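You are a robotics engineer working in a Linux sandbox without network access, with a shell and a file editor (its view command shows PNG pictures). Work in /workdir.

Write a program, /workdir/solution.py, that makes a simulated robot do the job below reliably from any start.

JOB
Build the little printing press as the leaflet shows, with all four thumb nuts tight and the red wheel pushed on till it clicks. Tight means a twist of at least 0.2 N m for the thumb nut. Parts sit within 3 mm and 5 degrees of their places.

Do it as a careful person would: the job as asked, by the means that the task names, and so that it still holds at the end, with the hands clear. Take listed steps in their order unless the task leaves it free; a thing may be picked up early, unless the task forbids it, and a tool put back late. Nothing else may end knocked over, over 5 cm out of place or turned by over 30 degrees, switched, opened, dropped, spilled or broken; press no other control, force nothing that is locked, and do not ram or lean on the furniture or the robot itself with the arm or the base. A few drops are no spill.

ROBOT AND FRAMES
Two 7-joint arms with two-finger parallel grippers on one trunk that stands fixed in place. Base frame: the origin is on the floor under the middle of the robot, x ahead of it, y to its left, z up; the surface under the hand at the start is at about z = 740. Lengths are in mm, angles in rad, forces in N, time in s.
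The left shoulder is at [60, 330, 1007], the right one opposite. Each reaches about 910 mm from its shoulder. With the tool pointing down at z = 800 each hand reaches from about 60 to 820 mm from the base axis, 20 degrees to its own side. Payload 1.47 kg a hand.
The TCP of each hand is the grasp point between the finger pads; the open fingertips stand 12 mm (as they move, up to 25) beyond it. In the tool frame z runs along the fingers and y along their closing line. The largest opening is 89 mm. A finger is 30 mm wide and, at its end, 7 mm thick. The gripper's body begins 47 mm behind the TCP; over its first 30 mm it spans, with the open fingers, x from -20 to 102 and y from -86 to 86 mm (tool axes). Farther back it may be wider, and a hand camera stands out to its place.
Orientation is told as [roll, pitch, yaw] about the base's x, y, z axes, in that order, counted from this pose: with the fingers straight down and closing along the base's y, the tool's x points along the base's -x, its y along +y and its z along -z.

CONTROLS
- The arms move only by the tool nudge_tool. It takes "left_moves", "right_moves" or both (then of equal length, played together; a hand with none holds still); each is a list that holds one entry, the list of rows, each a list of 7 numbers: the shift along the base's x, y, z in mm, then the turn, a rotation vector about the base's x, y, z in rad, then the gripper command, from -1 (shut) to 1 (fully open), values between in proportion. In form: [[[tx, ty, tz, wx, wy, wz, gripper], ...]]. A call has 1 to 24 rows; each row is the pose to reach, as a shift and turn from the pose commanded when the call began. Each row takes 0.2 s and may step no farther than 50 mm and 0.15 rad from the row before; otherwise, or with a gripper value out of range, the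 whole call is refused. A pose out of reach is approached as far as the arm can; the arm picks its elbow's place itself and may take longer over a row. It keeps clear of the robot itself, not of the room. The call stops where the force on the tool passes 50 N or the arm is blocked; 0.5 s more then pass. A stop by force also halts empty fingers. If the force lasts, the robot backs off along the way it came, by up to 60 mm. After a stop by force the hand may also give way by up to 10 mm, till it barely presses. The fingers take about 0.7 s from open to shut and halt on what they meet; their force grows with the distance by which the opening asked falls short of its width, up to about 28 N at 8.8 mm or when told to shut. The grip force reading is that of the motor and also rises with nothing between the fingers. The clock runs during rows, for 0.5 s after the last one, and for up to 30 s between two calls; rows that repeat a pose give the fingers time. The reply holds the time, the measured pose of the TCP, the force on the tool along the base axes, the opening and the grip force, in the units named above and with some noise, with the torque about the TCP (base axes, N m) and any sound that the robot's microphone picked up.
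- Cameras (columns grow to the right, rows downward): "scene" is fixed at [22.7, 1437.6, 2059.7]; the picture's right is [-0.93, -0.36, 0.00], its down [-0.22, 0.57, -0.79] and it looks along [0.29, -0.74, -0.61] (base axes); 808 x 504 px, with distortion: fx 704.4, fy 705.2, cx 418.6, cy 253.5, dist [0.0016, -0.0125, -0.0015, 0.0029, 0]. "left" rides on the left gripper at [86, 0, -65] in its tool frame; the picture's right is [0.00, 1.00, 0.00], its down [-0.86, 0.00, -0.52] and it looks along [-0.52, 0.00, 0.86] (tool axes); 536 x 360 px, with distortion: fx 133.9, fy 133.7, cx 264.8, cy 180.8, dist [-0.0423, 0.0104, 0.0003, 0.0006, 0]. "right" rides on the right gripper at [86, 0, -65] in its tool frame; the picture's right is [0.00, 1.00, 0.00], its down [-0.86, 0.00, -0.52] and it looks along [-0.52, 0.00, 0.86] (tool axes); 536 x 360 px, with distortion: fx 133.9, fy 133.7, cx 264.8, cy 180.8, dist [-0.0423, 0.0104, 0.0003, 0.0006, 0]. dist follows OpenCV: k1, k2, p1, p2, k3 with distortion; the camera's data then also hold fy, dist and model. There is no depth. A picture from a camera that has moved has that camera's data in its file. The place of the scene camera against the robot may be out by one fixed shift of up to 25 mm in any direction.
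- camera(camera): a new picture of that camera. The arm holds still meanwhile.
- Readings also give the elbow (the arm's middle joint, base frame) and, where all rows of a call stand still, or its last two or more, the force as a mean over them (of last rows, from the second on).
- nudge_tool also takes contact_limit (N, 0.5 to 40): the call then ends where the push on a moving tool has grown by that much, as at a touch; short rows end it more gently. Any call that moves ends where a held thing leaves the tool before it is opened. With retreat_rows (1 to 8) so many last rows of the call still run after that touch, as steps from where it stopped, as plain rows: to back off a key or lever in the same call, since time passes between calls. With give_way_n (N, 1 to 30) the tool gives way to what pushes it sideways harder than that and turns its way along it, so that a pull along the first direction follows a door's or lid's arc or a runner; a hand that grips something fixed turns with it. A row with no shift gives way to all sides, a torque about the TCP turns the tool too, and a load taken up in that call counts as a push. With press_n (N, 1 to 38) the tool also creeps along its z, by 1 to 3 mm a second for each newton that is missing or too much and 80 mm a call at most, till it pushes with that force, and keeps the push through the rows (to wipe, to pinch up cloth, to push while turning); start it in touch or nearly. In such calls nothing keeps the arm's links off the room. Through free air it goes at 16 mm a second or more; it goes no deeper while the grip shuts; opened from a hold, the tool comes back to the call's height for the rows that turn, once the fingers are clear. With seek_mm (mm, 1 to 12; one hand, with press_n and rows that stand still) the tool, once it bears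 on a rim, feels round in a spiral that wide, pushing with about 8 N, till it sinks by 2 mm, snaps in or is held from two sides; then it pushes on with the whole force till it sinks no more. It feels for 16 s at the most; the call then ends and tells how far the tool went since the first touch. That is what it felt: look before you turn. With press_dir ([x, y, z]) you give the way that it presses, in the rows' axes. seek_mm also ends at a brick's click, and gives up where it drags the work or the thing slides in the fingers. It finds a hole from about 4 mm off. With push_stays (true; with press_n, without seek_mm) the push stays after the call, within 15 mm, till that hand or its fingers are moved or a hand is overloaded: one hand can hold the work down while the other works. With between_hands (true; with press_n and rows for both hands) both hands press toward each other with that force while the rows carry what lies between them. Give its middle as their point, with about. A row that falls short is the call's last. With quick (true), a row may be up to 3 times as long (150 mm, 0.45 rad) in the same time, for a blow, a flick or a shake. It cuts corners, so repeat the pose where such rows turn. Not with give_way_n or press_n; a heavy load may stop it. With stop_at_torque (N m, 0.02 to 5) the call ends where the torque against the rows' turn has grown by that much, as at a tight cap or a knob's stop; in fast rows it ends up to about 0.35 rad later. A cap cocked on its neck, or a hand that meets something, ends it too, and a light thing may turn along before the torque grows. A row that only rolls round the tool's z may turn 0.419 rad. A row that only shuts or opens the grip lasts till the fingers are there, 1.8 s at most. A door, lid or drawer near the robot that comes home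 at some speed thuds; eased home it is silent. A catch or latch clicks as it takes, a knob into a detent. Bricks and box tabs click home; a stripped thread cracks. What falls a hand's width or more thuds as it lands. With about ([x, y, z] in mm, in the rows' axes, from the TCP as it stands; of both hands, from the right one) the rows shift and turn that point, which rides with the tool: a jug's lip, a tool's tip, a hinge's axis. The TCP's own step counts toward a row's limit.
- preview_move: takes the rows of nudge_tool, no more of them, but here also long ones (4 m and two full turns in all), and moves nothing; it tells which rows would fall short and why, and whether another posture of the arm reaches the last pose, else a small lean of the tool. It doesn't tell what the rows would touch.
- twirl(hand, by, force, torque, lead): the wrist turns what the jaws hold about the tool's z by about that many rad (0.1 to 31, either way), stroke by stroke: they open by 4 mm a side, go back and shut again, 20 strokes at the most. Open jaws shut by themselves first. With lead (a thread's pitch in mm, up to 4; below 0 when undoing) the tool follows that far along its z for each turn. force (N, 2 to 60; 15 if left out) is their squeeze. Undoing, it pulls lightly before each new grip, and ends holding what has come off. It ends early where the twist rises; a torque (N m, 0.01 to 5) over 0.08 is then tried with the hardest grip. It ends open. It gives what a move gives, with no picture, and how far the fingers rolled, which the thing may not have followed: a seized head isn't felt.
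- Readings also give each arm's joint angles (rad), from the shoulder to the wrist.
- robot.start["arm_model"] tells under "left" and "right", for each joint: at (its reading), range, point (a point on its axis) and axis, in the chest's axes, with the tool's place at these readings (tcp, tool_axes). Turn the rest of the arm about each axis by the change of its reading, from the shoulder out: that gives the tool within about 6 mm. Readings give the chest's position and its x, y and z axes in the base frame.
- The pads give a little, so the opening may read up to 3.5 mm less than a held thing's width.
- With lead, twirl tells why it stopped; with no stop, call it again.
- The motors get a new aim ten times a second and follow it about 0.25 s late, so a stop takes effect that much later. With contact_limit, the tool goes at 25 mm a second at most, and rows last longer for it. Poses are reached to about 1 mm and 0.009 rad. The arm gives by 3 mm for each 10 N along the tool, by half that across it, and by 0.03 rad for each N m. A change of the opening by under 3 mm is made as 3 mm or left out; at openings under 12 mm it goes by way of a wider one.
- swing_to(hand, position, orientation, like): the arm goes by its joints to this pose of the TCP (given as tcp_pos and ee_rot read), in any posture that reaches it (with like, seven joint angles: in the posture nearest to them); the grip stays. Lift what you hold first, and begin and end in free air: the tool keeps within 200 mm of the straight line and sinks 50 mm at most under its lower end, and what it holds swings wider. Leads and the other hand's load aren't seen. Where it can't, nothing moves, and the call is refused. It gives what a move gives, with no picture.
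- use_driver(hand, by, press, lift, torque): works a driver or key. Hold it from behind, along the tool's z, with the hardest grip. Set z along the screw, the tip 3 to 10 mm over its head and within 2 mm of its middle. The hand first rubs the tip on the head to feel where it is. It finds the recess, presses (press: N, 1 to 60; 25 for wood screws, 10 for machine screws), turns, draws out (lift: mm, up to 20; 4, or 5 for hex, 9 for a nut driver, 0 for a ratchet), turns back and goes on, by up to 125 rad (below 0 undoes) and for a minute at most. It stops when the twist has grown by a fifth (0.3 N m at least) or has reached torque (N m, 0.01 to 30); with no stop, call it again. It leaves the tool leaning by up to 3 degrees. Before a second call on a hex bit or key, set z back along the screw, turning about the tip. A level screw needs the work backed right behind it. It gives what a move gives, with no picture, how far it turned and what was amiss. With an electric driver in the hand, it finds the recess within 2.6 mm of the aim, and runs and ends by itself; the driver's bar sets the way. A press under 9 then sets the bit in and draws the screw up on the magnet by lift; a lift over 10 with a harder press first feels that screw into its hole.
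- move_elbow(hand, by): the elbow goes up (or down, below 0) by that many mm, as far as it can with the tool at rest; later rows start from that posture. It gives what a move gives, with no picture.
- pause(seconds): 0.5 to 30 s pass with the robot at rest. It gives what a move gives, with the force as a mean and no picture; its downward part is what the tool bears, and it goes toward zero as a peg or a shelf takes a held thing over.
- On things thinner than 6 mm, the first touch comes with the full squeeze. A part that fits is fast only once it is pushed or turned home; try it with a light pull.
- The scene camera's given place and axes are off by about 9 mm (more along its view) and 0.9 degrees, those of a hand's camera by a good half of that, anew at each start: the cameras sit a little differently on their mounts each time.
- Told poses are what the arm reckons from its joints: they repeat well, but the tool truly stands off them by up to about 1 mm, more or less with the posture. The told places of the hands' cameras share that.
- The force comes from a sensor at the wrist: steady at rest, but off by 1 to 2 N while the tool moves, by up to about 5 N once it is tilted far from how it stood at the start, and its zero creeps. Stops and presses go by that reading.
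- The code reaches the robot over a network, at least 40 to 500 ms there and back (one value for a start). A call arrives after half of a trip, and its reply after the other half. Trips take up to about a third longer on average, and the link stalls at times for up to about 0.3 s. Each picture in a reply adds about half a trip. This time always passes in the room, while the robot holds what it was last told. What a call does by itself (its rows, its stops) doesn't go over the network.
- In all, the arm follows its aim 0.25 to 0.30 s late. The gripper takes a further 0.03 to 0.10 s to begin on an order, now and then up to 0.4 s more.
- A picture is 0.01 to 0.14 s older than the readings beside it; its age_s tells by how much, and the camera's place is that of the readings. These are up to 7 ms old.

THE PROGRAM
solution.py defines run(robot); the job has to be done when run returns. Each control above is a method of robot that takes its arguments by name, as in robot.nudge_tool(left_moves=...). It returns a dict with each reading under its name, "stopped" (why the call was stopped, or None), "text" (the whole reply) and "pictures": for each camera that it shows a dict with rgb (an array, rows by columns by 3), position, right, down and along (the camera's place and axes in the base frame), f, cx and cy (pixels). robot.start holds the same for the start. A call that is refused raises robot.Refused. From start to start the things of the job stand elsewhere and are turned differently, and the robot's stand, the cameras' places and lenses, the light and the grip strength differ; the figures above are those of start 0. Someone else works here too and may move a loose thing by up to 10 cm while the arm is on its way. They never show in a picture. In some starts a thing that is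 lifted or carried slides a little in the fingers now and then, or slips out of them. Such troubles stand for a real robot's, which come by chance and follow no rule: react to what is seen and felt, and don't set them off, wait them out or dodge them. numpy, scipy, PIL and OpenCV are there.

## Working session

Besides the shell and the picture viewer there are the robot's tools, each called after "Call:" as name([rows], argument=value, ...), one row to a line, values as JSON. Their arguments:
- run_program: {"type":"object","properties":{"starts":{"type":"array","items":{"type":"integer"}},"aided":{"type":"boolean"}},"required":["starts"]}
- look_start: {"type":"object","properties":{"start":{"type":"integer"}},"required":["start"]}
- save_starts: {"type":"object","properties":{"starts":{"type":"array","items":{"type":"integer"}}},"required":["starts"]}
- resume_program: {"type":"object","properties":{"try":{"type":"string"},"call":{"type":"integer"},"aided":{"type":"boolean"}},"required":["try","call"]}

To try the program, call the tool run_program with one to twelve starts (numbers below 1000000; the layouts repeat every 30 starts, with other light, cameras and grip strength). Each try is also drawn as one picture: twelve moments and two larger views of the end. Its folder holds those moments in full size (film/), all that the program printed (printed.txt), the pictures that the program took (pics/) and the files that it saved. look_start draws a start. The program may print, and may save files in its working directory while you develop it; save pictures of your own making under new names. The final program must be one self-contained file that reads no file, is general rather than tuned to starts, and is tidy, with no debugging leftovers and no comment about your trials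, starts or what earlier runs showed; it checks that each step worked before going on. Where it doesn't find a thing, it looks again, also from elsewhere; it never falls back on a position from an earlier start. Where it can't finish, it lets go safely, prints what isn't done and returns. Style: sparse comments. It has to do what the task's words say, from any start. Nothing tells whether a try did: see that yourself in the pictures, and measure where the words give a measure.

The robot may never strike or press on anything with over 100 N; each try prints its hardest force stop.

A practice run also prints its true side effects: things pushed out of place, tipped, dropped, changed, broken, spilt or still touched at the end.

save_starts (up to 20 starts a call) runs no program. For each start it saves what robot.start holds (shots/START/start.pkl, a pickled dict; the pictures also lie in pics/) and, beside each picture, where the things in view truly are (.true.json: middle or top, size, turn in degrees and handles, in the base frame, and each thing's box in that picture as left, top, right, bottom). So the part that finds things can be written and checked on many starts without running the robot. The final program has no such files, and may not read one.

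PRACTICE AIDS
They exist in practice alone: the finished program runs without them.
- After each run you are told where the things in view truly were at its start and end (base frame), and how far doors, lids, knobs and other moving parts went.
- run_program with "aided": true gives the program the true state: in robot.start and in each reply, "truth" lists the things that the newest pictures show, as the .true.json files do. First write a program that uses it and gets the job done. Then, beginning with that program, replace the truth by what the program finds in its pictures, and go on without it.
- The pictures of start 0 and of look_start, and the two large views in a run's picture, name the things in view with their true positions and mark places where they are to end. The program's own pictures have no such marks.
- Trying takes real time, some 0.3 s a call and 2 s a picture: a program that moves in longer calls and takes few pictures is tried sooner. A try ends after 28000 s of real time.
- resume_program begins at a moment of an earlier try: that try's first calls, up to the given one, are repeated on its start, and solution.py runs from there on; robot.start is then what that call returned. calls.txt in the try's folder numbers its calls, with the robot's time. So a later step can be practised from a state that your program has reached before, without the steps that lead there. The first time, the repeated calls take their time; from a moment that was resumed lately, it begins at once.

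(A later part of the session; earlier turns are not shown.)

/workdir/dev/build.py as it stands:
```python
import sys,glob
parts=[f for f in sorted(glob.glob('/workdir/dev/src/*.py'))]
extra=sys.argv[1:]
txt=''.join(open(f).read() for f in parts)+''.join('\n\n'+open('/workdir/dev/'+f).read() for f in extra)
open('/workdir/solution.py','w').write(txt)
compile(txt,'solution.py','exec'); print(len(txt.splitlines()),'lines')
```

```bash
cd /workdir/dev; python build.py; cat src/a_math.py src/b_solid.py src/c_parts.py
```

```text
2187 lines
"""Builds the proof press: bearings, rollers, bed, bridges, thumb nuts and hand wheel."""
import copy
import functools
import itertools

import cv2
import numpy as np
from scipy.spatial.transform import Rotation

EX, EY, EZ = np.eye(3)
DOWN = np.diag([-1.0, 1.0, -1.0])
TABLE = 740.0
BRINK = 240.0
HANDS = ("left", "right")
OPEN = 88.8
REACH = 643.0
HOVER = 55.0
PITCH = 1.0
STEP = 2 * np.pi / 45
CAMERA = (86, 0, -65)
PINE = (0.2, -0.36)


def vec(*a):
    return np.array(a, float)


def unit(v):
    return v / np.maximum(np.linalg.norm(v, axis=-1, keepdims=True), 1e-12)


def rot(v):
    return cv2.Rodrigues(np.asarray(v, float))[0]


def rotvec(R):
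    return Rotation.from_matrix(R).as_rotvec()


def wrap(a, period=2 * np.pi):
    return (a + period / 2) % period - period / 2


def pose(p=(0, 0, 0), R=np.eye(3)):
    T = np.eye(4)
    T[:3, :3], T[:3, 3] = R, p
    return T


def flat(x, y, z, yaw=0.0):
    return pose((x, y, z), rot(EZ * yaw))


def inv(T):
    return pose(-T[:3, :3].T @ T[:3, 3], T[:3, :3].T)


def apply(T, P):
    return np.asarray(P, float) @ T[:3, :3].T + T[:3, 3]


def twist(d):
    return pose(d[:3], rot(d[3:]))


def shifted(T, d):
    return T + pose(d) - np.eye(4)


def nudged(T, d, about):
    """T shifted by d[:3] and turned by d[3:] about one of its points, in the base's axes."""
    R = rot(d[3:]) @ T[:3, :3]
    return pose(apply(T, about) + d[:3] - R @ about, R)


def heading(T):
    return float(np.arctan2(T[1, 0], T[0, 0]))


def apart(A, B):
    return float(np.linalg.norm(A[:3, 3] - B[:3, 3])), float(np.linalg.norm(rotvec(A[:3, :3] @ B[:3, :3].T)))


# ---------------------------------------------------------------- shapes

def prism(outline, axis, lo, hi, stuff):
    """A convex outline in the two other axes, drawn out along `axis`."""
    outline = np.array(outline, float)
    return np.array([np.insert(outline, axis, v, axis=1) for v in (lo, hi)]), stuff


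def box(x, y, z, stuff):
    return prism([(x[0], y[0]), (x[1], y[0]), (x[1], y[1]), (x[0], y[1])], 2, *z, stuff)


def rod(radius, axis, lo, hi, stuff, at=(0, 0), sides=24):
    a = np.arange(sides) * 2 * np.pi / sides
    return prism(np.c_[np.cos(a), np.sin(a)] * radius + at, axis, lo, hi, stuff)


class Solid:
    """A union of convex pieces, with sample points along their edges."""

    def __init__(self, pieces, step=2.0):
        self.pieces = pieces
        self.stuff = np.array([stuff for _, stuff in pieces] + [""])
        self.corners = np.concatenate([rings.reshape(-1, 3) for rings, _ in pieces])
        self.low, self.high = self.corners.min(0), self.corners.max(0)
        self.middle = (self.low + self.high) / 2
        self.radius = np.linalg.norm(self.corners - self.middle, axis=1).max()
        normals, levels, edges, self.first, corner, face = [], [], [], [], 0, 0
        for (a, b), _ in pieces:
            n, i = len(a), np.arange(len(a))
            j = np.roll(i, -1)
            N = unit(np.vstack([np.cross(a[j] - a, b - a), np.cross(a[1] - a[0], a[2] - a[0]),
                                np.cross(b[1] - b[0], b[2] - b[0])]))
            on = np.vstack([a, a[0], b[0]])
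            N *= np.sign(np.sum(N * (on - (a.mean(0) + b.mean(0)) / 2), 1))[:, None]
            normals.append(N)
            levels.append(np.sum(N * on, 1))
            edges.append(np.vstack([np.c_[i, j, i, 0 * i + n], np.c_[i + n, j + n, i, 0 * i + n + 1],
                                    np.c_[j, j + n, i, j]]) + (corner, corner, face, face))
            self.first.append(face)
            corner, face = corner + 2 * n, face + n + 2
        self.normals, self.levels, edges = np.vstack(normals), np.concatenate(levels), np.vstack(edges)
        count = np.linalg.norm(self.corners[edges[:, 0]] - self.corners[edges[:, 1]], axis=1) // step + 1
        share = np.concatenate([(np.arange(c) + 0.5) / c for c in count])[:, None]
        edges = np.repeat(edges, count.astype(int), 0)
        a, b = self.corners[edges[:, 0]], self.corners[edges[:, 1]]
        points = a + (b - a) * share
        bare = self.distances(points) > -0.05
        self.points, self.tangents, self.flanks = points[bare], unit(b - a)[bare], self.normals[edges[bare, 2:]]
        self.probes = np.vstack([self.corners, self.points[::2]])

    def cast(self, origin, rays):
        """Range, piece and face normal at the first hit of each ray."""
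        slope = (rays @ self.normals.T).astype(np.float32)
        slope[np.abs(slope) < 1e-7] = 1e-7
        t = (self.levels - self.normals @ origin).astype(np.float32) / slope
        entering = np.where(slope < 0, t, -np.inf)
        near = np.maximum.reduceat(entering, self.first, axis=1)
        far = np.minimum.reduceat(np.where(slope > 0, t, np.inf), self.first, axis=1)
        near[(near >= far) | (near <= 0)] = np.inf
        piece, reach = near.argmin(1), near.min(1)
        face = (entering == reach[:, None]).argmax(1)
        return reach, np.where(np.isfinite(reach), piece, -1), self.normals[face]

    def distances(self, P):
        """A lower bound of each point's distance, negative inside."""
        return np.maximum.reduceat(P @ self.normals.T - self.levels, self.first, axis=1).min(1)

    def distance(self, P, cap):
        return self.distances(P[np.all((P > self.low - cap) & (P < self.high + cap), 1)]).min(initial=cap)


def clearance(movers, obstacles, cap, floor=TABLE):
    """The least distance, up to `cap`, between two lists of (solid, pose)."""
    least = cap
    for A, TA in movers:
        lowest = apply(TA, A.corners)[:, 2].min()
        least = min(least, lowest - floor)
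        for B, TB in obstacles:
            if np.linalg.norm(apply(TA, A.middle) - apply(TB, B.middle)) < A.radius + B.radius + cap \
                    and lowest < apply(TB, B.corners)[:, 2].max() + cap:
                M = inv(TB) @ TA
                least = min(least, B.distance(apply(M, A.probes), cap), A.distance(apply(inv(M), B.probes), cap))
    return least




# ---------------------------------------------------------------- the gripper and the kit

def fingertip(gap):
    return np.sqrt(55 ** 2 - (gap / 2 - 9) ** 2) - 29.9


@functools.lru_cache(None)
def gripper(gap):
    g, t = gap / 2, fingertip(gap)
    pieces = [prism([(-20, -47), (30, -47), (38, -90), (38, -170), (-38, -170), (-38, -104)], 1, -50, 50, "hand"),
              box((-55, -30), (-18, 18), (-113, -79), "hand"),
              rod(48, 2, -280, -165, "hand", sides=8)]
    swing = np.arcsin((g - 9) / 55)
    joint, elbow = (vec(35 + r * np.sin(swing + a), r * np.cos(swing + a) - 89) for r, a in ((55, 0), (50, 0.42)))
    links = [(g + 5, t - 44), joint + (1, 7), elbow + (3, 7), elbow + (7.5, 1), elbow + (7, -5), (45, -100), (14, -76)]
    links = cv2.convexHull(np.float32(links))[:, 0]
    finger = np.array([(g, t), (g + 7, t), (g + 17, t - 30), (g + 18, t - 44), (g, t - 44)])
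    for s in (-1, 1):
        pieces += [prism(finger * (s, 1), 0, -15.3, 15.3, "hand"), prism(links * (s, 1), 0, -15, 15, "hand"),
                   box((-7, 7), (s * g, s * (g + 13.5)), (t - 30, t - 6.6), "hand")]
    camera = [box((76, 110), (-16, 16), (-98, -55), "hand"),
              prism([(30, -110), (80, -78), (92, -95), (30, -130)], 1, -14, 14, "hand")]
    return Solid(pieces + camera, 4.0), Solid(pieces[:1] + pieces[3:], 50.0)


def frame_pieces():
    half = [[(10.4, 50), (54, 50), (54, 128), (13.4, 128), (10.4, 123)],
            [(53, 50), (75.6, 50), (75.6, 84), (72.6, 88), (53, 88)],
            [(74, 50), (86, 50), (86, 69), (74, 69)],
            [(84.4, 50), (104, 50), (104, 88), (87.4, 88), (84.4, 84)]]
    pieces = [box((-72, 72), (-125, 125), (0, 39), "wood")]
    for x in (-60, 60):
        pieces.append(box((x - 6, x + 6), (-104, 104), (38, 51), "green"))
        for s in (-1, 1):
            pieces += [prism(np.array(o) * (s, 1), 0, x - 6, x + 6, "green") for o in half]
            pieces.append(rod(3, 2, 127, 151, "steel", (x, s * 42), 12))
    return pieces


def bearing_pieces(floor, leg, stuff):
    """An H in plan; `leg` is the outline of one side of its U, without the flanges' outer edge."""
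    half, top = leg[0][0], leg[-1][1]
    pieces = [box((-9.4, 9.4), (-half, half), floor, stuff)]
    for s in (-1, 1):
        pieces.append(prism(np.array(leg + [(10, top), (10, 0)]) * (s, 1), 0, -6.4, 6.4, stuff))
        for x in ((-9.4, -6.4), (6.4, 9.4)):
            pieces.append(prism(np.array(leg + [(15, top), (15, 0)]) * (s, 1), 0, *x, stuff))
    return pieces


def roller_pieces(radius, length, stuff, thick, end=-70.5):
    return [rod(thick, 0, end, 70.5, "steel", sides=12), rod(radius, 0, -length, length, stuff, sides=32)]


def wheel_pieces():
    a = np.arange(31) * np.pi / 15
    u = np.c_[np.cos(a), np.sin(a)]
    pieces = [rod(11.5, 0, -9, 11.5, "red"), rod(9.3, 0, -11, -8, "cap", sides=16)]
    return pieces + [prism([p * 43, p * 52, q * 52, q * 43], 0, -5.6, 5.6, "red") for p, q in zip(u, u[1:])]


FRAME = Solid(frame_pieces())
WALLS = Solid(frame_pieces()[1:], 50.0)
LEAFLET = Solid([prism([(-6, 0), (190, 0), (190, 340), (86, 340)], 1, -235, 235, "paper")], 12.0)
STORES = Solid([box((255, 445), (-720, -460), (0, 120), "tins"), box((185, 345), (440, 620), (0, 20), "paper")], 12.0)
RACK = Solid([box((-41, 41), (-45, 45), (0, 11), "wood")], 5.0)
BED_REST = Solid([box((-66, 66), (-50, 50), (0, 16), "wood")], 5.0)
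WHEEL_REST = Solid([box((-23, 23), (-46, 46), (0, 30), "wood")], 5.0)


ALL_ROUND = range(-180, 180, 5)
ROUGH = 2.0


class Kind:
    """How a sort of part looks, lies, may be pinched and goes into the frame.

    It comes to its seat against `way`, from `rise` off; it may be let go up to `drop` before it gets there,
    and is then still `short` of home. `play` holds the one or two axes along which it may have to be felt in.
    The closing fingers may swing it into one of its `slants`."""

    def __init__(self, name, pieces, stuff, seats, rise, play, pinches, spin=None, flips=True, way=EZ, drop=2, short=0,
                 rest=None, shelf=0, tips=(), knob=None, slants=()):
        self.name, self.solid, self.stuff, self.seats, self.rise = name, Solid(pieces), stuff, seats, rise
        self.spin, self.flips, self.way, self.drop, self.short, self.knob = spin, flips, way, drop, short, knob
        self.rest, self.shelf, self.lies = rest, shelf, np.array([rot(np.radians(tip)) for tip in [(0, 0, 0), *tips]])
        self.width = min((self.solid.high - self.solid.low)[:2])
        spins = [np.eye(3)] if spin is None else [rot(spin * a) for a in np.radians(range(0, 360, 6))]
        self.turns = np.array([pose(R=rot(EZ * a) @ R) for a in (0, np.pi)[:1 + flips] for R in spins])
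        self.slanted = np.array([turn @ slant for slant in (np.eye(4), *slants) for turn in self.turns])
        if len(play) == 1:
            self.rub = np.interp(np.arange(20), (0, 5, 15, 19), (0, 1, -1, 0))[:, None] * play[0]
        else:
            share = np.sqrt(np.arange(44) / 43)[:, None]
            self.rub = share * (np.cos(19 * share) * play[0] + np.sin(19 * share) * play[1])
        self.holds, self.widths, self.penalties = map(np.array, zip(*itertools.chain(*pinches)))

    @functools.lru_cache(None)
    def fits(self, g):
        """Whether the part clears the hand in this grasp, but for the pads."""
        G, hand = self.holds[g], gripper(round(self.widths[g] + 4))[0]
        return min(hand.distance(apply(inv(G), self.solid.probes), 1), self.solid.distance(apply(G, hand.probes), 1)) > 0.1

    def lying(self, R, shelf=0):
        return pose(vec(0, 0, TABLE + shelf - (self.solid.corners @ R[2]).min()) - R @ self.solid.middle * (1, 1, 0), R)

    def like(self, T, other):
        """Of the poses that look the same as T, the nearest to the other."""
        return max(T @ self.turns, key=lambda M: np.sum(M[:3, :3] * other[:3, :3]))

    def toppled(self, T):
        """T turned the shortest way into one in which the part can lie."""
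        ups = (self.lies @ self.turns[:, None, :3, :3])[..., 2, :].reshape(-1, 3)
        up = T[:3, :3] @ ups[(ups @ T[2, :3]).argmax()]
        return nudged(T, np.r_[0, 0, 0, unit(np.cross(up, EZ)) * np.arccos(min(up[2], 1))], self.solid.middle)


def pinch(centre, close, width, sinks, angles=range(-60, 61, 5), aside=0, corners=(), penalty=0):
    """Grasps that close on a part along `close`, lean about that line and sink past `centre`.

    Leaning fingers may also stand aside by one of `corners`, so that their low corner is at the part."""
    for angle, (rank, sink), corner in itertools.product(np.radians(angles), enumerate(sinks), (0, *corners)):
        z = rot(close * angle) @ (EX if close[2] else -EZ)
        x = np.cross(close, z)
        if not corner or 0.1 < abs(x[2]) < 0.85:
            tcp = centre + (aside - corner * np.sign(x[2] * z[2])) * x + (sink - fingertip(width)) * z
            for sign in (1, -1):
                yield pose(tcp, np.c_[sign * x, sign * close, z]), width, penalty + 0.05 * rank + 0.03 * corner


def level(degrees):
    return rot(EZ * np.radians(degrees)) @ EX


def bearing_pinches(z):
    return [pinch((0, 0, z), EX, 18.7, (4, 2, 0, -2, -4), ALL_ROUND),
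            pinch((0, 0, z), EY, 30, (6, 4, 1), ALL_ROUND, corners=[9], penalty=0.5)] \
        + [pinch((0, 0, z), level(a), 34.5, (4, 1), corners=[5], penalty=ROUGH) for a in (44, 58, 72, 108, 122, 136)]


def roller(name, radius, pieces, stuff, seats, rise, flips=True, more=()):
    pinches = [pinch((0, 0, 0), EY, 2 * radius, (0.3 * radius + 0.8, 0.25 * radius), corners=[8]), *more]
    return Kind(name, pieces, stuff, seats, rise, [EX], pinches, EX, flips, rest=RACK, shelf=8)


TIPPED = [(0, 90, 0), (90, 0, 0), (180, 0, 0)]
BRONZE = Kind("bronze bearing", bearing_pieces((0, 7.7), [(5.1, 0), (5.1, 16.3), (8.2, 20)], "bronze"), "bronze",
              [(60, 0, 51), (-60, 0, 51)], 83, [EX], bearing_pinches(10), drop=66, tips=TIPPED)
DRIVE = roller("drive roller", 18, roller_pieces(18, 49.5, "steel", 5, -99) + [rod(9, 0, -79, -73, "steel", sides=12)],
               "steel", [(0, 0, 64)], 86, flips=False)
GUIDE = roller("guide roller", 9, roller_pieces(9, 52.3, "orange", 4), "orange", [(0, 80, 73), (0, -80, 73)], 28,
               more=[pinch((44, 0, 0), EY, 18, (7, 4), range(30, 61, 5), corners=[10], penalty=2 * ROUGH)]
               + [pinch((x, 0, 0), EY, 18, (3, 1), range(-60, 61, 10), corners=[10], penalty=2 * ROUGH) for x in (18, 36)])
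BED = Kind("bed", [box((-53, 53), (-110, 110), (0, 6), "brown")]
           + [box((-40, 40), (y - 5.7, y + 5.7), (6, 22), "steel") for y in (-104, 104)], "brown",
           [(0, 0, 82)], 78, [EX], [pinch((0, 104, 14), EY, 12, (5.5, 3.5, 1.5, -1))], rest=BED_REST, shelf=16,
           slants=[nudged(np.eye(4), vec(0, 0, 0, -a, 0, 0), vec(0, 104, 14)) for a in (0.13, 0.26)])
TOP = roller("top roller", 20, roller_pieces(20, 49.5, "rubber", 4.6), "rubber", [(0, 0, 108)], 45)
WHITE = Kind("white bearing", bearing_pieces((13.2, 26), [(5.6, 0), (5.6, 26)], "white"), "white",
             [(60, 0, 100), (-60, 0, 100)], 34, [EX], bearing_pinches(18), drop=22, tips=TIPPED, knob=(0, 0, 26))
BRIDGE = Kind("bridge", [box((-10, 10), (-54, 54), (0, 8), "black"), rod(6.6, 2, 7, 25.7, "steel", sides=16)]
              + [rod(4.1, 2, 7, 8.02, "hole", (0, y), 12) for y in (-42, 42)], "black",
              [(60, 0, 128), (-60, 0, 128)], 29, [EX, EY],
              [pinch((0, 0, 4), EX, 20, (1, 0, -1), ALL_ROUND, corners=[10]), pinch((0, 0, 17), EY, 13.4, (6, 3), penalty=0.7),
               pinch((0, 0, 20), EY, 13.4, (3, 1.5, 0), corners=[-3, -5], penalty=ROUGH),
               pinch((0, 28, 4), EX, 20, (0,), range(-180, 180, 10), corners=[10], penalty=2 * ROUGH),
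               pinch((0, 26, 4), EZ, 8, (8, 5), ALL_ROUND, penalty=2 * ROUGH)]
              + [pinch((0, 0, 17), level(a), 13.4, (5, 2), corners=[8], penalty=ROUGH) for a in range(0, 180, 15)],
              drop=8, tips=[(0, 90, 0), (0, 101, 0), (159, 0, 0)])
NUT = Kind("thumb nut", [rod(12.3, 2, 5, 15, "yellow"), rod(7.5, 2, 0, 6, "yellow"), rod(3.1, 2, -0.02, 15.02, "hole", sides=12)],
           "yellow", [(x, y, 136) for x in (60, -60) for y in (42, -42)], 15, [EX, EY],
           [pinch((0, 0, 10), EY, 24.8, (7, 5, 3, 1), ALL_ROUND, corners=[8, 13]),
            pinch((0, 0, 10), EY, 24.8, (0, -1.5), ALL_ROUND, corners=[4], penalty=ROUGH)],
           EZ, False, short=6, tips=[(0, 44, 0), (0, 90, 0), (180, 0, 0)])
WHEEL = Kind("wheel", wheel_pieces(), "red", [(-90, 0, 64)], 24, [EY, EZ],
             [pinch((-4, 0, -0.7), EY, 22.6, (0,), range(-80, -24, 5), 15),
              pinch((-4, 0, -0.7), EY, 22.6, (0,), range(-20, -9, 5), 15, penalty=0.6),
              pinch((4, 0, -0.7), EY, 22.6, (0,), range(25, 81, 5), -15, penalty=ROUGH),
              pinch((0, 0, 47.5), EX, 11.2, (7, 4), range(-20, 21, 5), penalty=0.5)], EX, False, -EX, drop=8, short=3,
             rest=WHEEL_REST, shelf=6, tips=[(0, a, 0) for a in (90, -90, 66, -66)], knob=(-5.6, 0, 0))
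KINDS = (BRONZE, DRIVE, GUIDE, BED, TOP, WHITE, BRIDGE, NUT, WHEEL)
BOLD_FIRST = (WHEEL, BED, TOP, GUIDE, DRIVE, BRIDGE, WHITE, NUT, BRONZE)


class Thing:
    def __init__(self, kind, T):
        self.kind, self.solid, self.T = kind, kind.solid, T
        self.seat = self.hold = self.width = self.origin = None

    @property
    def middle(self):
        return apply(self.T, self.solid.middle)

    @property
    def floor(self):
        return max(apply(self.T, self.solid.corners)[:, 2].min(), TABLE)
```

```bash
cd /workdir/dev; cat src/d_arm.py src/e_eye.py; cut -c1-150 src/e0_colours.py | head -12
```

```text
# ---------------------------------------------------------------- arms

class Trouble(Exception):
    """A step did not go as planned."""


class Stuck(Exception):
    """The job can't go on."""


def stance(T):
    """A tool pose as position, lean (a level rotation vector) and yaw."""
    axis = np.cross(-EZ, T[:3, 2])
    lean = unit(axis) * np.arctan2(np.linalg.norm(axis), -T[2, 2])
    return np.r_[T[:3, 3], lean[:2], heading(rot(-lean) @ T[:3, :3] @ DOWN)]


def tool_pose(s):
    return pose(s[:3], rot((s[3], s[4], 0)) @ rot(EZ * s[5]) @ DOWN)


def alike(tools, T, angle):
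    """How nearly these tool poses are turned like T, from 0 to 1."""
    return np.exp(-(np.abs(tools[:, :3, :3] - T[:3, :3]).max((1, 2)) / angle) ** 2)


def spread(way, pace):
    """Poses along straight legs between stances, each leg eased in and out."""
    poses = []
    for a, b in zip(way, way[1:]):
        d = b - a
        size = max(np.linalg.norm(d[:3]) / 48, (np.linalg.norm(d[3:5]) + abs(d[5])) / 0.145) / pace
        if size > 1e-3:
            steps = np.ones(int(size) + 2 if size > 0.3 else 1)
            steps[[0, -1]] = 0.5
            poses += [tool_pose(a + d * s) for s in np.cumsum(steps) / steps.sum()]
    return poses


class Arm:
    def __init__(self, rig, hand):
        self.rig, self.hand = rig, hand
        model, chest = rig.reading["arm_model"][hand], vec(*rig.reading["chest position"])
        self.zero, self.limits = np.array(model["at"]), np.array(model["range"])
        self.pivots, self.axes = np.array(model["point"]) + chest, unit(np.array(model["axis"]))
        self.tool = pose(np.array(model["tcp"]) + chest, np.array(model["tool_axes"]).T)
        self.shoulder = self.pivots[0]
        self.side = np.sign(self.shoulder[1])
        self.aim, self.asked, self.load, self.mount, self.shunned = self.T, OPEN, None, np.eye(4), []

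    def get(self, name):
        return np.array(self.rig.reading[f"{self.hand}_{name}"], float)

    @property
    def T(self):
        return pose(self.get("tcp_pos"), Rotation.from_euler("xyz", self.get("ee_rot")).as_matrix() @ DOWN)

    @property
    def q(self):
        return self.get("joint angles")

    @property
    def gap(self):
        return float(np.clip(self.get("finger_gap"), 0, OPEN))

    @property
    def force(self):
        return self.get("force")

    def chain(self, q):
        R, t, axes, pivots = np.eye(3), np.zeros(3), [], []
        for axis, pivot, angle in zip(self.axes, self.pivots, q - self.zero):
            axes.append(R @ axis)
            pivots.append(R @ pivot + t)
            turn = rot(axis * angle)
            t, R = t + R @ (pivot - turn @ pivot), R @ turn
        return pose(t, R) @ self.tool, np.array(axes), np.array(pivots)

    def stretch(self, T):
        """How far the wrist would be from the shoulder."""
        back = T[..., :3, 3] - 246.8 * T[..., :3, 2] - self.shoulder
        along = np.sum(back * T[..., :3, 2], -1)
        return np.hypot(along, np.sqrt(np.maximum(np.sum(back ** 2, -1) - along ** 2, 0)) - 76)

    def spans(self, tools):
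        """Which of these tool poses are neither too far nor, as the hand rises from them, too near."""
        stretches = [self.stretch(shifted(tools, h * EZ)) for h in (0, 60, 120, 180)]
        return (stretches[0] <= REACH) & (np.min(stretches, 0) > 222)

    def aversion(self, tools):
        """A cost for tool poses like those at which something has failed."""
        return sum((0.6 * alike(tools, T, 0.4) * (np.linalg.norm(tools[:, :2, 3] - T[:2, 3], axis=1) < 60)
                    for T in self.shunned), np.zeros(len(tools)))

    def solve(self, q, T, free=1.0):
        """The least joint motion that brings the tool to T, as the robot would make it."""
        scale = vec(1e-3, 1e-3, 1e-3, 0.3, 0.3, 0.3)
        for _ in range(10):
            now, axes, pivots = self.chain(q)
            error = np.r_[T[:3, 3] - now[:3, 3], cv2.Rodrigues(T[:3, :3] @ now[:3, :3].T)[0][:, 0]] * scale
            if np.abs(error).max() < 5e-4:
                return q, np.linspace(pivots[4], pivots[3], 10)
            J = np.vstack([np.cross(axes, now[:3, 3] - pivots).T, axes.T]) * scale[:, None] * free
            q = q + J.T @ np.linalg.solve(J @ J.T + 1e-5 * np.eye(6), error)
        return q, None

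    def follow(self, q, poses, obstacles=()):
        """The joint angles after these poses, or None if the arm can't follow them."""
        low, high = np.minimum(self.limits[:, 0] + 0.07, self.q - 0.1), np.maximum(self.limits[:, 1] - 0.07, self.q + 0.1)
        for T in poses:
            q, forearm = self.solve(q, T)
            if forearm is None or np.any(q < low) or np.any(q > high) \
                    or not 250 < np.linalg.norm(forearm[0] - self.shoulder) < REACH + 3:
                return None
            lowest = forearm[:, 2].min() - TABLE
            if lowest < 80 or lowest < 300 and any(B.distance(apply(inv(TB), forearm), 80) < 70 for B, TB in obstacles):
                return None
        return q

    def upright(self, T, obstacles=()):
        """Joint angles for this pose with the elbow on top, or None."""
        s = stance(T)
        q = vec(np.arctan2(s[1] - self.shoulder[1], s[0] - self.shoulder[0]), 0.2, 0, 1.6, 0, 1.0, 0)
        seed, axes, _ = self.chain(q)
        q[6] = np.sign(axes[6, 2]) * wrap(s[5] - stance(seed)[5])
        a = stance(self.chain(q)[0])
        s[5] = a[5] + wrap(s[5] - a[5])
        for share in (0.35, 0.7, 1.0):
            q, _ = self.solve(q, tool_pose(a + (s - a) * share), vec(1, 1, 0, 1, 1, 1, 1))
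        q[6] = wrap(q[6])
        return self.follow(q, [T], obstacles)

    def reaches(self, poses, obstacles=()):
        """Whether the arm can stand at the first of these poses and go on through the others."""
        q = self.upright(poses[0], obstacles)
        end = None if q is None else self.follow(q, poses[1:], obstacles)
        return end is not None and max(abs(q[6]), abs(end[6])) < 2.85

    def raised(self, s, height):
        s = np.r_[s[:2], max(height, s[2]), s[3:]]
        for _ in range(40):
            if self.stretch(tool_pose(s)) <= REACH:
                break
            s[:2] -= 5 * unit(s[:2] - self.shoulder[:2])
        return s

    def climb(self, s, height):
        """Stances from s up to this height, as straight up as the arm's reach allows."""
        way = [self.raised(s, h) for h in np.linspace(s[2], height, 9)]
        straight = sum(np.all(w[:2] == s[:2]) for w in way)
        return [s] + [way[k] for k in sorted({max(straight - 1, 0), min(straight + 2, 8), 8})]

    def route(self, here, q, goal, room, obstacles):
        """Poses that lead to `goal` with `room` to spare, and the joints there."""
        a, b = stance(here), stance(goal)
        turn = wrap(b[5] - a[5])
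        ends = [(here[:3, 3], min(room(here), 3.5) - 1.5), (goal[:3, 3], np.clip(room(goal), 1, 3.5) - 1.5)]
        yaws = (a[5] + turn, a[5] + turn - np.copysign(2 * np.pi, turn))
        for (margin, slope), b[5] in itertools.product([(12, 0.3), (5, 0.05)], yaws):
            for rise in (None, 0, 30, 60, 100, 150, 210):
                height = max(a[2], b[2]) + (rise or 0)
                way = [a, b] if rise is None else self.climb(a, height) + self.climb(b, height)[::-1]
                if all(room(T) >= min([margin] + [r + slope * max(0, np.linalg.norm(T[:2, 3] - p[:2]) - 8) for p, r in ends])
                       for T in spread(way, margin / 36)):
                    poses = spread(way, min(margin / 12, 0.7 if self.load else 1.0))
                    after = self.follow(q, poses, obstacles)
                    if after is not None:
                        return poses, after
                    if rise:
                        break
        return None

    def drive(self, poses, room):
        """Follows a route, slowly and by touch where there is little room."""
        narrow = [room(T) < 8 for T in (self.T, *poses)]
        for slow, leg in itertools.groupby(range(len(poses)), lambda k: narrow[k] or narrow[k + 1]):
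            if not self.send([poses[k] for k in leg], **({"contact_limit": 15} if slow else {})):
                return False
        return True

    def send(self, poses, gaps=None, sprung=False, **mode):
        """Runs rows through these poses; False if they were cut short. A hand that is held up goes back.

        The rows count from where the tool is or, if it is `sprung` by what it bears on, from its last aim."""
        origin, done, idle = self.aim if sprung else self.T, 0, self.force
        gaps = np.broadcast_to(self.asked if gaps is None else gaps, len(poses))
        if poses and apart(origin, poses[0])[1] > 0.145:
            poses, gaps = [origin @ pose(R=rot(rotvec((inv(origin) @ poses[0])[:3, :3]) / 2)), *poses], [gaps[0], *gaps]
        while done < len(poses):
            count = sum(1 for _ in itertools.takewhile(lambda T: apart(T, origin)[1] < 2.6, poses[done:done + 24]))
            way = [origin, *poses[done:done + count]]
            reply = self.nudge(way, gaps[done:], **mode)
            origin, done = way[-1], done + count
            if reply["stopped"] or "out of reach" in reply["text"]:
                return False
            if apart(self.T, origin)[0] > 5 and np.linalg.norm(self.force) > np.linalg.norm(idle) + 12:
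                self.nudge(way[::-1], [self.asked] * count)
                self.shunned.append(origin)
                raise Trouble("the hand was held up")
        return True

    def nudge(self, way, gaps, **mode):
        rows = [np.r_[(T - way[0])[:3, 3], rotvec(T[:3, :3] @ way[0][:3, :3].T), np.clip(2 * gap / OPEN - 1, -1, 1)].tolist()
                for T, gap in zip(way[1:], gaps)]
        reply = self.rig.call("nudge_tool", **{f"{self.hand}_moves": [rows]}, **mode)
        self.aim, self.asked = self.T if reply["stopped"] else way[-1], float(gaps[len(rows) - 1])
        self.check_load()
        return reply

    def check_load(self):
        if self.load and abs(self.gap - self.load.width) > 3:
            raise Trouble(f"the {self.load.kind.name} slipped")

    def line(self, *goals, pace=0.6, hold=1, sprung=False, **mode):
        way = np.array([stance(T) for T in (self.aim if sprung else self.T, *goals)])
        way[:, 5] = np.unwrap(way[:, 5])
        return self.send(spread(way, pace) + [goals[-1]] * hold, sprung=sprung, **mode)

    def creep(self, *goals, limit=4, sprung=False):
        """Goes slowly through these poses till something is touched; tells how far it stays off the last."""
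        self.line(*goals, pace=0.06, sprung=sprung, contact_limit=limit)
        return apart(self.T, goals[-1])[0]

    def jaws(self, gap):
        self.load = None
        self.send([self.T], gap)

    def swing(self, T):
        """Goes to T by the joints, ending with the elbow on top; False if the robot finds no way."""
        try:
            self.rig.call("swing_to", hand=self.hand, position=T[:3, 3].tolist(), like=self.upright(T).tolist(),
                          orientation=Rotation.from_matrix(T[:3, :3] @ DOWN).as_euler("xyz").tolist())
        except Trouble:
            return False
        self.check_load()
        return True


# ---------------------------------------------------------------- seeing

def table_grid(step, z=TABLE, x=(280, 880), y=(-700, 500)):
    return np.stack(np.meshgrid(np.arange(*x, step), np.arange(*y, step), [z], indexing="ij"), -1)[:, :, 0]


def paint(image, points, value):
    cv2.fillConvexPoly(image, cv2.convexHull(np.round(points * 8).astype(np.int32)), value, cv2.LINE_8, 3)


def screened(eye, P, solids):
    """Which of these points lie behind these solids."""
    hidden, rays, ranges = np.zeros(len(P), bool), unit(P - eye), np.linalg.norm(P - eye, axis=1)
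    for S, T in solids:
        offset = apply(T, S.middle) - eye
        near = ~hidden & (np.linalg.norm(np.cross(rays, offset), axis=1) < S.radius) & (ranges > np.linalg.norm(offset) - S.radius)
        if near.any():
            hidden[near] = S.cast(apply(inv(T), eye), rays[near] @ T[:3, :3])[0] < ranges[near] - 1.0
    return hidden


def showing(thing, tool, others):
    """The share of a part that the hand's camera would see from this tool pose."""
    P = apply(thing.T, thing.solid.probes[::len(thing.solid.probes) // 25])
    return 1 - screened(apply(tool, CAMERA), P, others).mean()


class View:
    """One picture of a hand camera."""

    def __init__(self, picture, arm):
        self.arm, self.tool, self.gap = arm, arm.T, arm.gap
        u, _, v = np.linalg.svd(np.array([picture["right"], picture["down"], picture["along"]], float).T)
        self.told = pose(picture["position"], u @ v)
        self.focal = vec(picture["f"], picture.get("fy", picture["f"]))
        self.centre = vec(picture["cx"], picture["cy"])
        self.lens = np.array(picture.get("dist", np.zeros(5)), float)
        self.rgb = np.asarray(picture["rgb"][:int(self.centre[1] + 0.74 * self.focal[1])], np.float32) / 255
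        self.linear = self.rgb ** 2.2
        self.size = vec(*self.rgb.shape[1::-1])
        self.fingers = (gripper(round(self.gap))[1], self.tool)

    @property
    def T(self):
        return self.told @ self.arm.mount

    def project(self, Q):
        """Pixels of points that are given in the camera's frame."""
        k1, k2, p1, p2, k3 = self.lens
        z = np.maximum(Q[..., 2], 1.0)
        x, y = Q[..., 0] / z, Q[..., 1] / z
        r2 = np.minimum(x * x + y * y, 6.5)
        f = 1 + r2 * (k1 + r2 * (k2 + r2 * k3))
        return np.stack([x * f + 2 * p1 * x * y + p2 * (r2 + 2 * x * x),
                         y * f + p1 * (r2 + 2 * y * y) + 2 * p2 * x * y], -1) * self.focal + self.centre

    def pixels(self, P):
        return self.project(apply(inv(self.T), P))

    def inside(self, uv, border=5):
        return np.all((uv > border) & (uv < self.size - border), -1)

    def density(self, P):
        """Pixels per square millimetre at these points, as the camera faces them; nil outside the picture."""
        Q = apply(inv(self.T), P)
        return self.inside(self.project(Q)) * self.focal.prod() / np.sum(Q ** 2, -1)

    def odds(self):
        """For each stuff, the log odds that a pixel shows it."""
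        q = np.log(cv2.GaussianBlur(self.rgb, (0, 0), 0.6) + 0.02)
        tone = np.dstack([q[..., 0] - q[..., 1], q[..., 2] - q[..., 1], q[..., 1]])
        uv = self.pixels(table_grid(12.0)).reshape(-1, 2)
        samples = self.sample(tone, uv[None, self.inside(uv)])[0]
        table = np.median(samples[np.argsort(np.abs(samples[:, :2] - PINE) @ (2, 1))[:int(0.7 * len(samples))]], 0)
        tone -= table
        bare = np.exp(-np.sum((tone / np.float32([0.07, 0.2, 1])) ** 2, 2, keepdims=True))
        small = cv2.resize(np.dstack([tone * bare, bare]), None, fx=0.25, fy=0.25, interpolation=cv2.INTER_AREA)
        small = cv2.GaussianBlur(small, (0, 0), 2.5) + 0.05 * cv2.GaussianBlur(small, (0, 0), 10)
        around = cv2.resize(small[..., :3] / (small[..., 3:] + 1e-3), tone.shape[1::-1])
        layer = np.tanh(np.dstack([tone - around, around + np.float32([0, 0, table[2] + 0.7])]) @ TONES[:-1] + TONES[-1])
        p = {stuff: np.exp(layer @ np.float32(w[:-1]) + w[-1]) for stuff, w in STUFFS.items()}
        total = sum(p.values())
        odds = {stuff: np.clip(np.log(a / (0.6 * p["table"] + 0.04 * (total - a) + 1e-9)), -3, 3) for stuff, a in p.items()}
        return {**odds, "cap": -odds["red"]}

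    def mind_base(self, F):
        """The frame's base has much the colour of bronze, so bronze is told there by how it stands out from the wood."""
        base = self.uncovered([(WALLS, F)]) - self.uncovered([(FRAME, F)])
        q, weight = np.log(cv2.GaussianBlur(self.rgb, (0, 0), 0.6) + 0.02), cv2.erode(base, None)
        for _ in range(3):
            sums = cv2.GaussianBlur(np.dstack([q * weight[..., None], weight]), (0, 0), 8)
            excess = q - sums[..., :3] / (sums[..., 3:] + 1e-6)
            weight = cv2.erode(base, None) / (1 + (np.linalg.norm(excess, axis=2) / 0.12) ** 4)
        odds = np.clip(excess @ np.float32([40, -27, -2.4]) + 0.85 * self.odds["yellow"] - 1, -3, 3)
        self.odds["bronze"] = np.where(base > 0, odds, self.odds["bronze"])

    def uncovered(self, solids, above=0, like=None):
        """A mask of the pixels that neither the gripper nor these solids fill, as far as they are `above` or of `like` stuff."""
        mask = np.ones(self.rgb.shape[:2], np.float32)
        for S, T in [self.fingers, *solids]:
            for rings, stuff in S.pieces:
                P, low = apply(T, rings.reshape(-1, 3)), above * (stuff != like)
                Q = apply(inv(self.T), np.maximum(P, (-np.inf, -np.inf, low)))
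                a, b = Q[Q[:, 2] > 5, None], Q[Q[:, 2] <= 5]
                if len(a) and P[:, 2].max() > low:
                    cuts = a + (b - a) * (a[..., 2:] - 5) / (a[..., 2:] - b[:, 2:])
                    paint(mask, self.project(np.vstack([a[:, 0], cuts.reshape(-1, 3)])), 0)
        return mask

    def hidden(self, P, others):
        return screened(self.T[:3, 3], P, [self.fingers, *others])

    def edges(self, S, M, others, most=350):
        """The clean visible edges of S at pose M in the camera's frame: points, pixels, outward normals, stuffs."""
        eye = inv(M)[:3, 3]
        facing = np.einsum("nij,nj->ni", S.flanks, S.points - eye) < 0
        sharp = np.sum(S.flanks[:, 0] * S.flanks[:, 1], 1) < 0.8
        Q = apply(M, S.points)
        i = np.nonzero(((facing[:, 0] != facing[:, 1]) | facing[:, 0] & sharp) & self.inside(self.project(Q)))[0]
        i = i[::max(1, len(i) // (3 * most), int(0.5 * np.linalg.norm(eye - S.middle) / self.focal[0]))]
        ranges = np.linalg.norm(Q[i], axis=1)
        across = np.cross(unit(S.points[i] - eye), S.tangents[i])
        keep = (S.cast(eye, unit(S.points[i] - eye))[0] > ranges - 0.4) & (np.linalg.norm(across, axis=1) > 0.25)
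        P, along, across = S.points[i][keep], S.tangents[i][keep], unit(across[keep])
        uv = self.project(apply(M, P))
        normal = unit(self.project(apply(M, P + 0.1 * along)) - uv)[:, ::-1] * (-1, 1)
        pixel = across * (0.1 / np.sum((self.project(apply(M, P + 0.1 * across)) - uv) * normal, 1))[:, None]
        a, b, c, d = (S.cast(eye, unit(P + pixel * s - eye)) for s in (-1.5, -0.05, 0.05, 1.5))

        def same(p, q):
            smooth = (np.sum(p[2] * q[2], 1) > 0.75) & (np.abs(np.minimum(p[0], 1e4) - np.minimum(q[0], 1e4)) < 15)
            return (S.stuff[p[1]] == S.stuff[q[1]]) & ((p[1] < 0) | smooth)

        outline = S.stuff[b[1]] != S.stuff[c[1]]
        plain = (S.stuff[a[1]] == S.stuff[b[1]]) & (S.stuff[c[1]] == S.stuff[d[1]])
        keep = np.where(outline, plain, ~same(b, c) & same(a, b) & same(c, d))
        for s in (-2, 2):
            keep[keep] = ~self.hidden(apply(self.T @ M, (P + pixel * s)[keep]), others)
        flip = b[0] > c[0]
        normal[flip] *= -1
        stuff = S.stuff[np.where(flip, c[1], b[1])]
        keep &= stuff != "wood"
        return P[keep], uv[keep], normal[keep], stuff[keep], outline[keep]

    def sample(self, image, uv, border=cv2.BORDER_REPLICATE):
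        uv = uv.astype(np.float32)
        return cv2.remap(image, uv[..., 0], uv[..., 1], cv2.INTER_LINEAR, borderMode=border)

    def steps(self, uv, normal, stuff, outline, reach):
        """Offset and strength of the likeliest colour step along each normal; an outline has its stuff within."""
        s = np.arange(-reach - 1, reach + 1.01, 0.25)
        line = uv[:, None] + s[:, None] * normal[:, None]
        profile = sum(self.sample(self.linear, line + k * normal[:, None, ::-1] * (-1, 1)) for k in (-1, 0, 1)) / 3
        ahead, behind, s = profile[:, 6:], profile[:, :-6], s[3:-3]
        slope = np.linalg.norm(ahead - behind, axis=2)
        contrast = np.linalg.norm(np.log((ahead + 0.015) / (behind + 0.015)), axis=2)
        peak = (slope[:, 1:-1] >= slope[:, 2:]) & (slope[:, 1:-1] > slope[:, :-2])
        fitting = np.full(contrast.shape, 0.6 if reach <= 4 else 0.0)
        for name in STUFFS.keys() & set(stuff[outline]):
            i = outline & (stuff == name)
            within, beyond = (self.sample(self.odds[name], line[i, 3:-3] + d * normal[i, None]) for d in (-1.3, 1.3))
            fitting[i] = np.clip(0.45 + 0.1 * within + 0.15 * (within - beyond), 0.1, 1)
        merit = peak * (np.minimum(contrast, 1) * fitting * np.exp(-(s / reach) ** 2))[:, 1:-1]
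        row, j = np.arange(len(uv)), merit.argmax(1) + 1
        left, top, right = slope[row, j - 1], slope[row, j], slope[row, j + 1]
        offset = s[j] + np.clip(0.125 * (left - right) / np.minimum(left - 2 * top + right, -1e-9), -0.25, 0.25)
        return offset, np.clip(contrast[row, j] / 0.4, 0, 1) ** 2 * fitting[row, j] * (merit.max(1) > 0)


def align(S, views, place, sigma, reaches, others=()):
    """Fits parameters so that the edges of S at place(x, k), in camera k's frame, lie on those in the pictures.

    Also tells what share of the outline was met, and the parameters' remaining spread."""
    sigma = np.array(sigma, float)
    x, support, H = np.zeros(len(sigma)), 0.0, np.eye(len(sigma))
    for reach in reaches:
        found = []
        for k, view in enumerate(views):
            P, uv, normal, stuff, outline = view.edges(S, place(x * sigma, k), others)
            if len(P):
                offset, weight = view.steps(uv, normal, stuff, outline, reach)
                found.append((k, P, uv + normal * offset[:, None], normal, weight, outline))
        if not found:
            return x * sigma, 0.0, sigma

        def misses(y):
            return np.concatenate([np.sum((views[k].project(apply(place(y * sigma, k), P)) - uv) * n, 1)
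                                   for k, P, uv, n, _, _ in found])

        weight, outline = (np.concatenate([f[j] for f in found]) for j in (4, 5))
        miss = misses(x)
        J = np.array([misses(x + 1e-3 * e) - miss for e in np.eye(len(x))]).T * 1e3
        step = np.zeros(len(x))
        for scale in reach * np.linspace(0.6, 0.25, 6):
            w = weight / (1 + ((miss + J @ step) / max(scale, 0.5)) ** 2) ** 2 / (0.25 * reach) ** 2 / 3
            H = J.T @ (J * w[:, None]) + np.eye(len(x))
            step = -np.linalg.solve(H, J.T @ (w * miss) + x)
        x = x + step
        support = float(np.sum(weight * np.exp(-((miss + J @ step) / 0.8) ** 2)) / (np.where(outline, 1, 0.6).sum() + 3))
    return x * sigma, support, np.sqrt(np.diag(np.linalg.inv(H))) * sigma


def settle(S, T, views, sigma, reaches=(3, 2, 1.5, 1.5), others=()):
    cameras = [inv(view.T) for view in views]
    d, support, spread_ = align(S, views, lambda x, k: cameras[k] @ nudged(T, x, S.middle), sigma, reaches, others)
    return nudged(T, d, S.middle), support, spread_


def calibrate(views, F, reaches):
    """Finds the frame's pose together with the camera's true place on its hand."""
    arm = views[0].arm
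    cameras = [view.T for view in views]
    sigma = [6, 6, 0.3, 0.001, 0.001, 0.03] + [4, 4, 5, 0.01, 0.01, 0.01] + [0.3, 0.3, 0.3, 1e-3, 1e-3, 1e-3] * len(views)

    def place(x, k):
        return inv(cameras[k] @ twist(x[6:12]) @ twist(x[12 + 6 * k:18 + 6 * k])) @ F @ twist(x[:6])

    x, support, _ = align(FRAME, views, place, sigma, reaches)
    arm.mount = arm.mount @ twist(x[6:12])
    return F @ twist(x[:6]), support


# ---------------------------------------------------------------- colours

# A one-layer network: a pixel's colour against the table's (TONES), to the stuff that it shows (STUFFS).
TONES = np.float32([
    [0.78, -11.14, 13.97, 6.07, 2.27, -0.11, -1.25, -10.01, 3.71, 13.38, -13.84],
    [0.65, -1.91, -2.89, 1.43, -0.16, -6.66, -1.19, -1.14, 1.55, 0.38, -0.79],
    [-1.82, -0.51, 4.16, 2.34, 0.52, -0.59, 1.78, 0.72, 0.66, 1.33, -3.08],
    [-0.98, -9.81, 4.67, 7.60, -81.35, 5.72, 7.30, -18.56, 0.84, 10.23, -0.91],
    [1.43, -4.02, -1.93, -1.10, -9.67, -0.87, 1.80, -5.02, 4.15, 3.07, -0.51],
    [-0.41, -0.46, 0.67, 0.93, -0.42, -1.35, 1.35, 0.45, 0.76, 0.59, -1.46],
```

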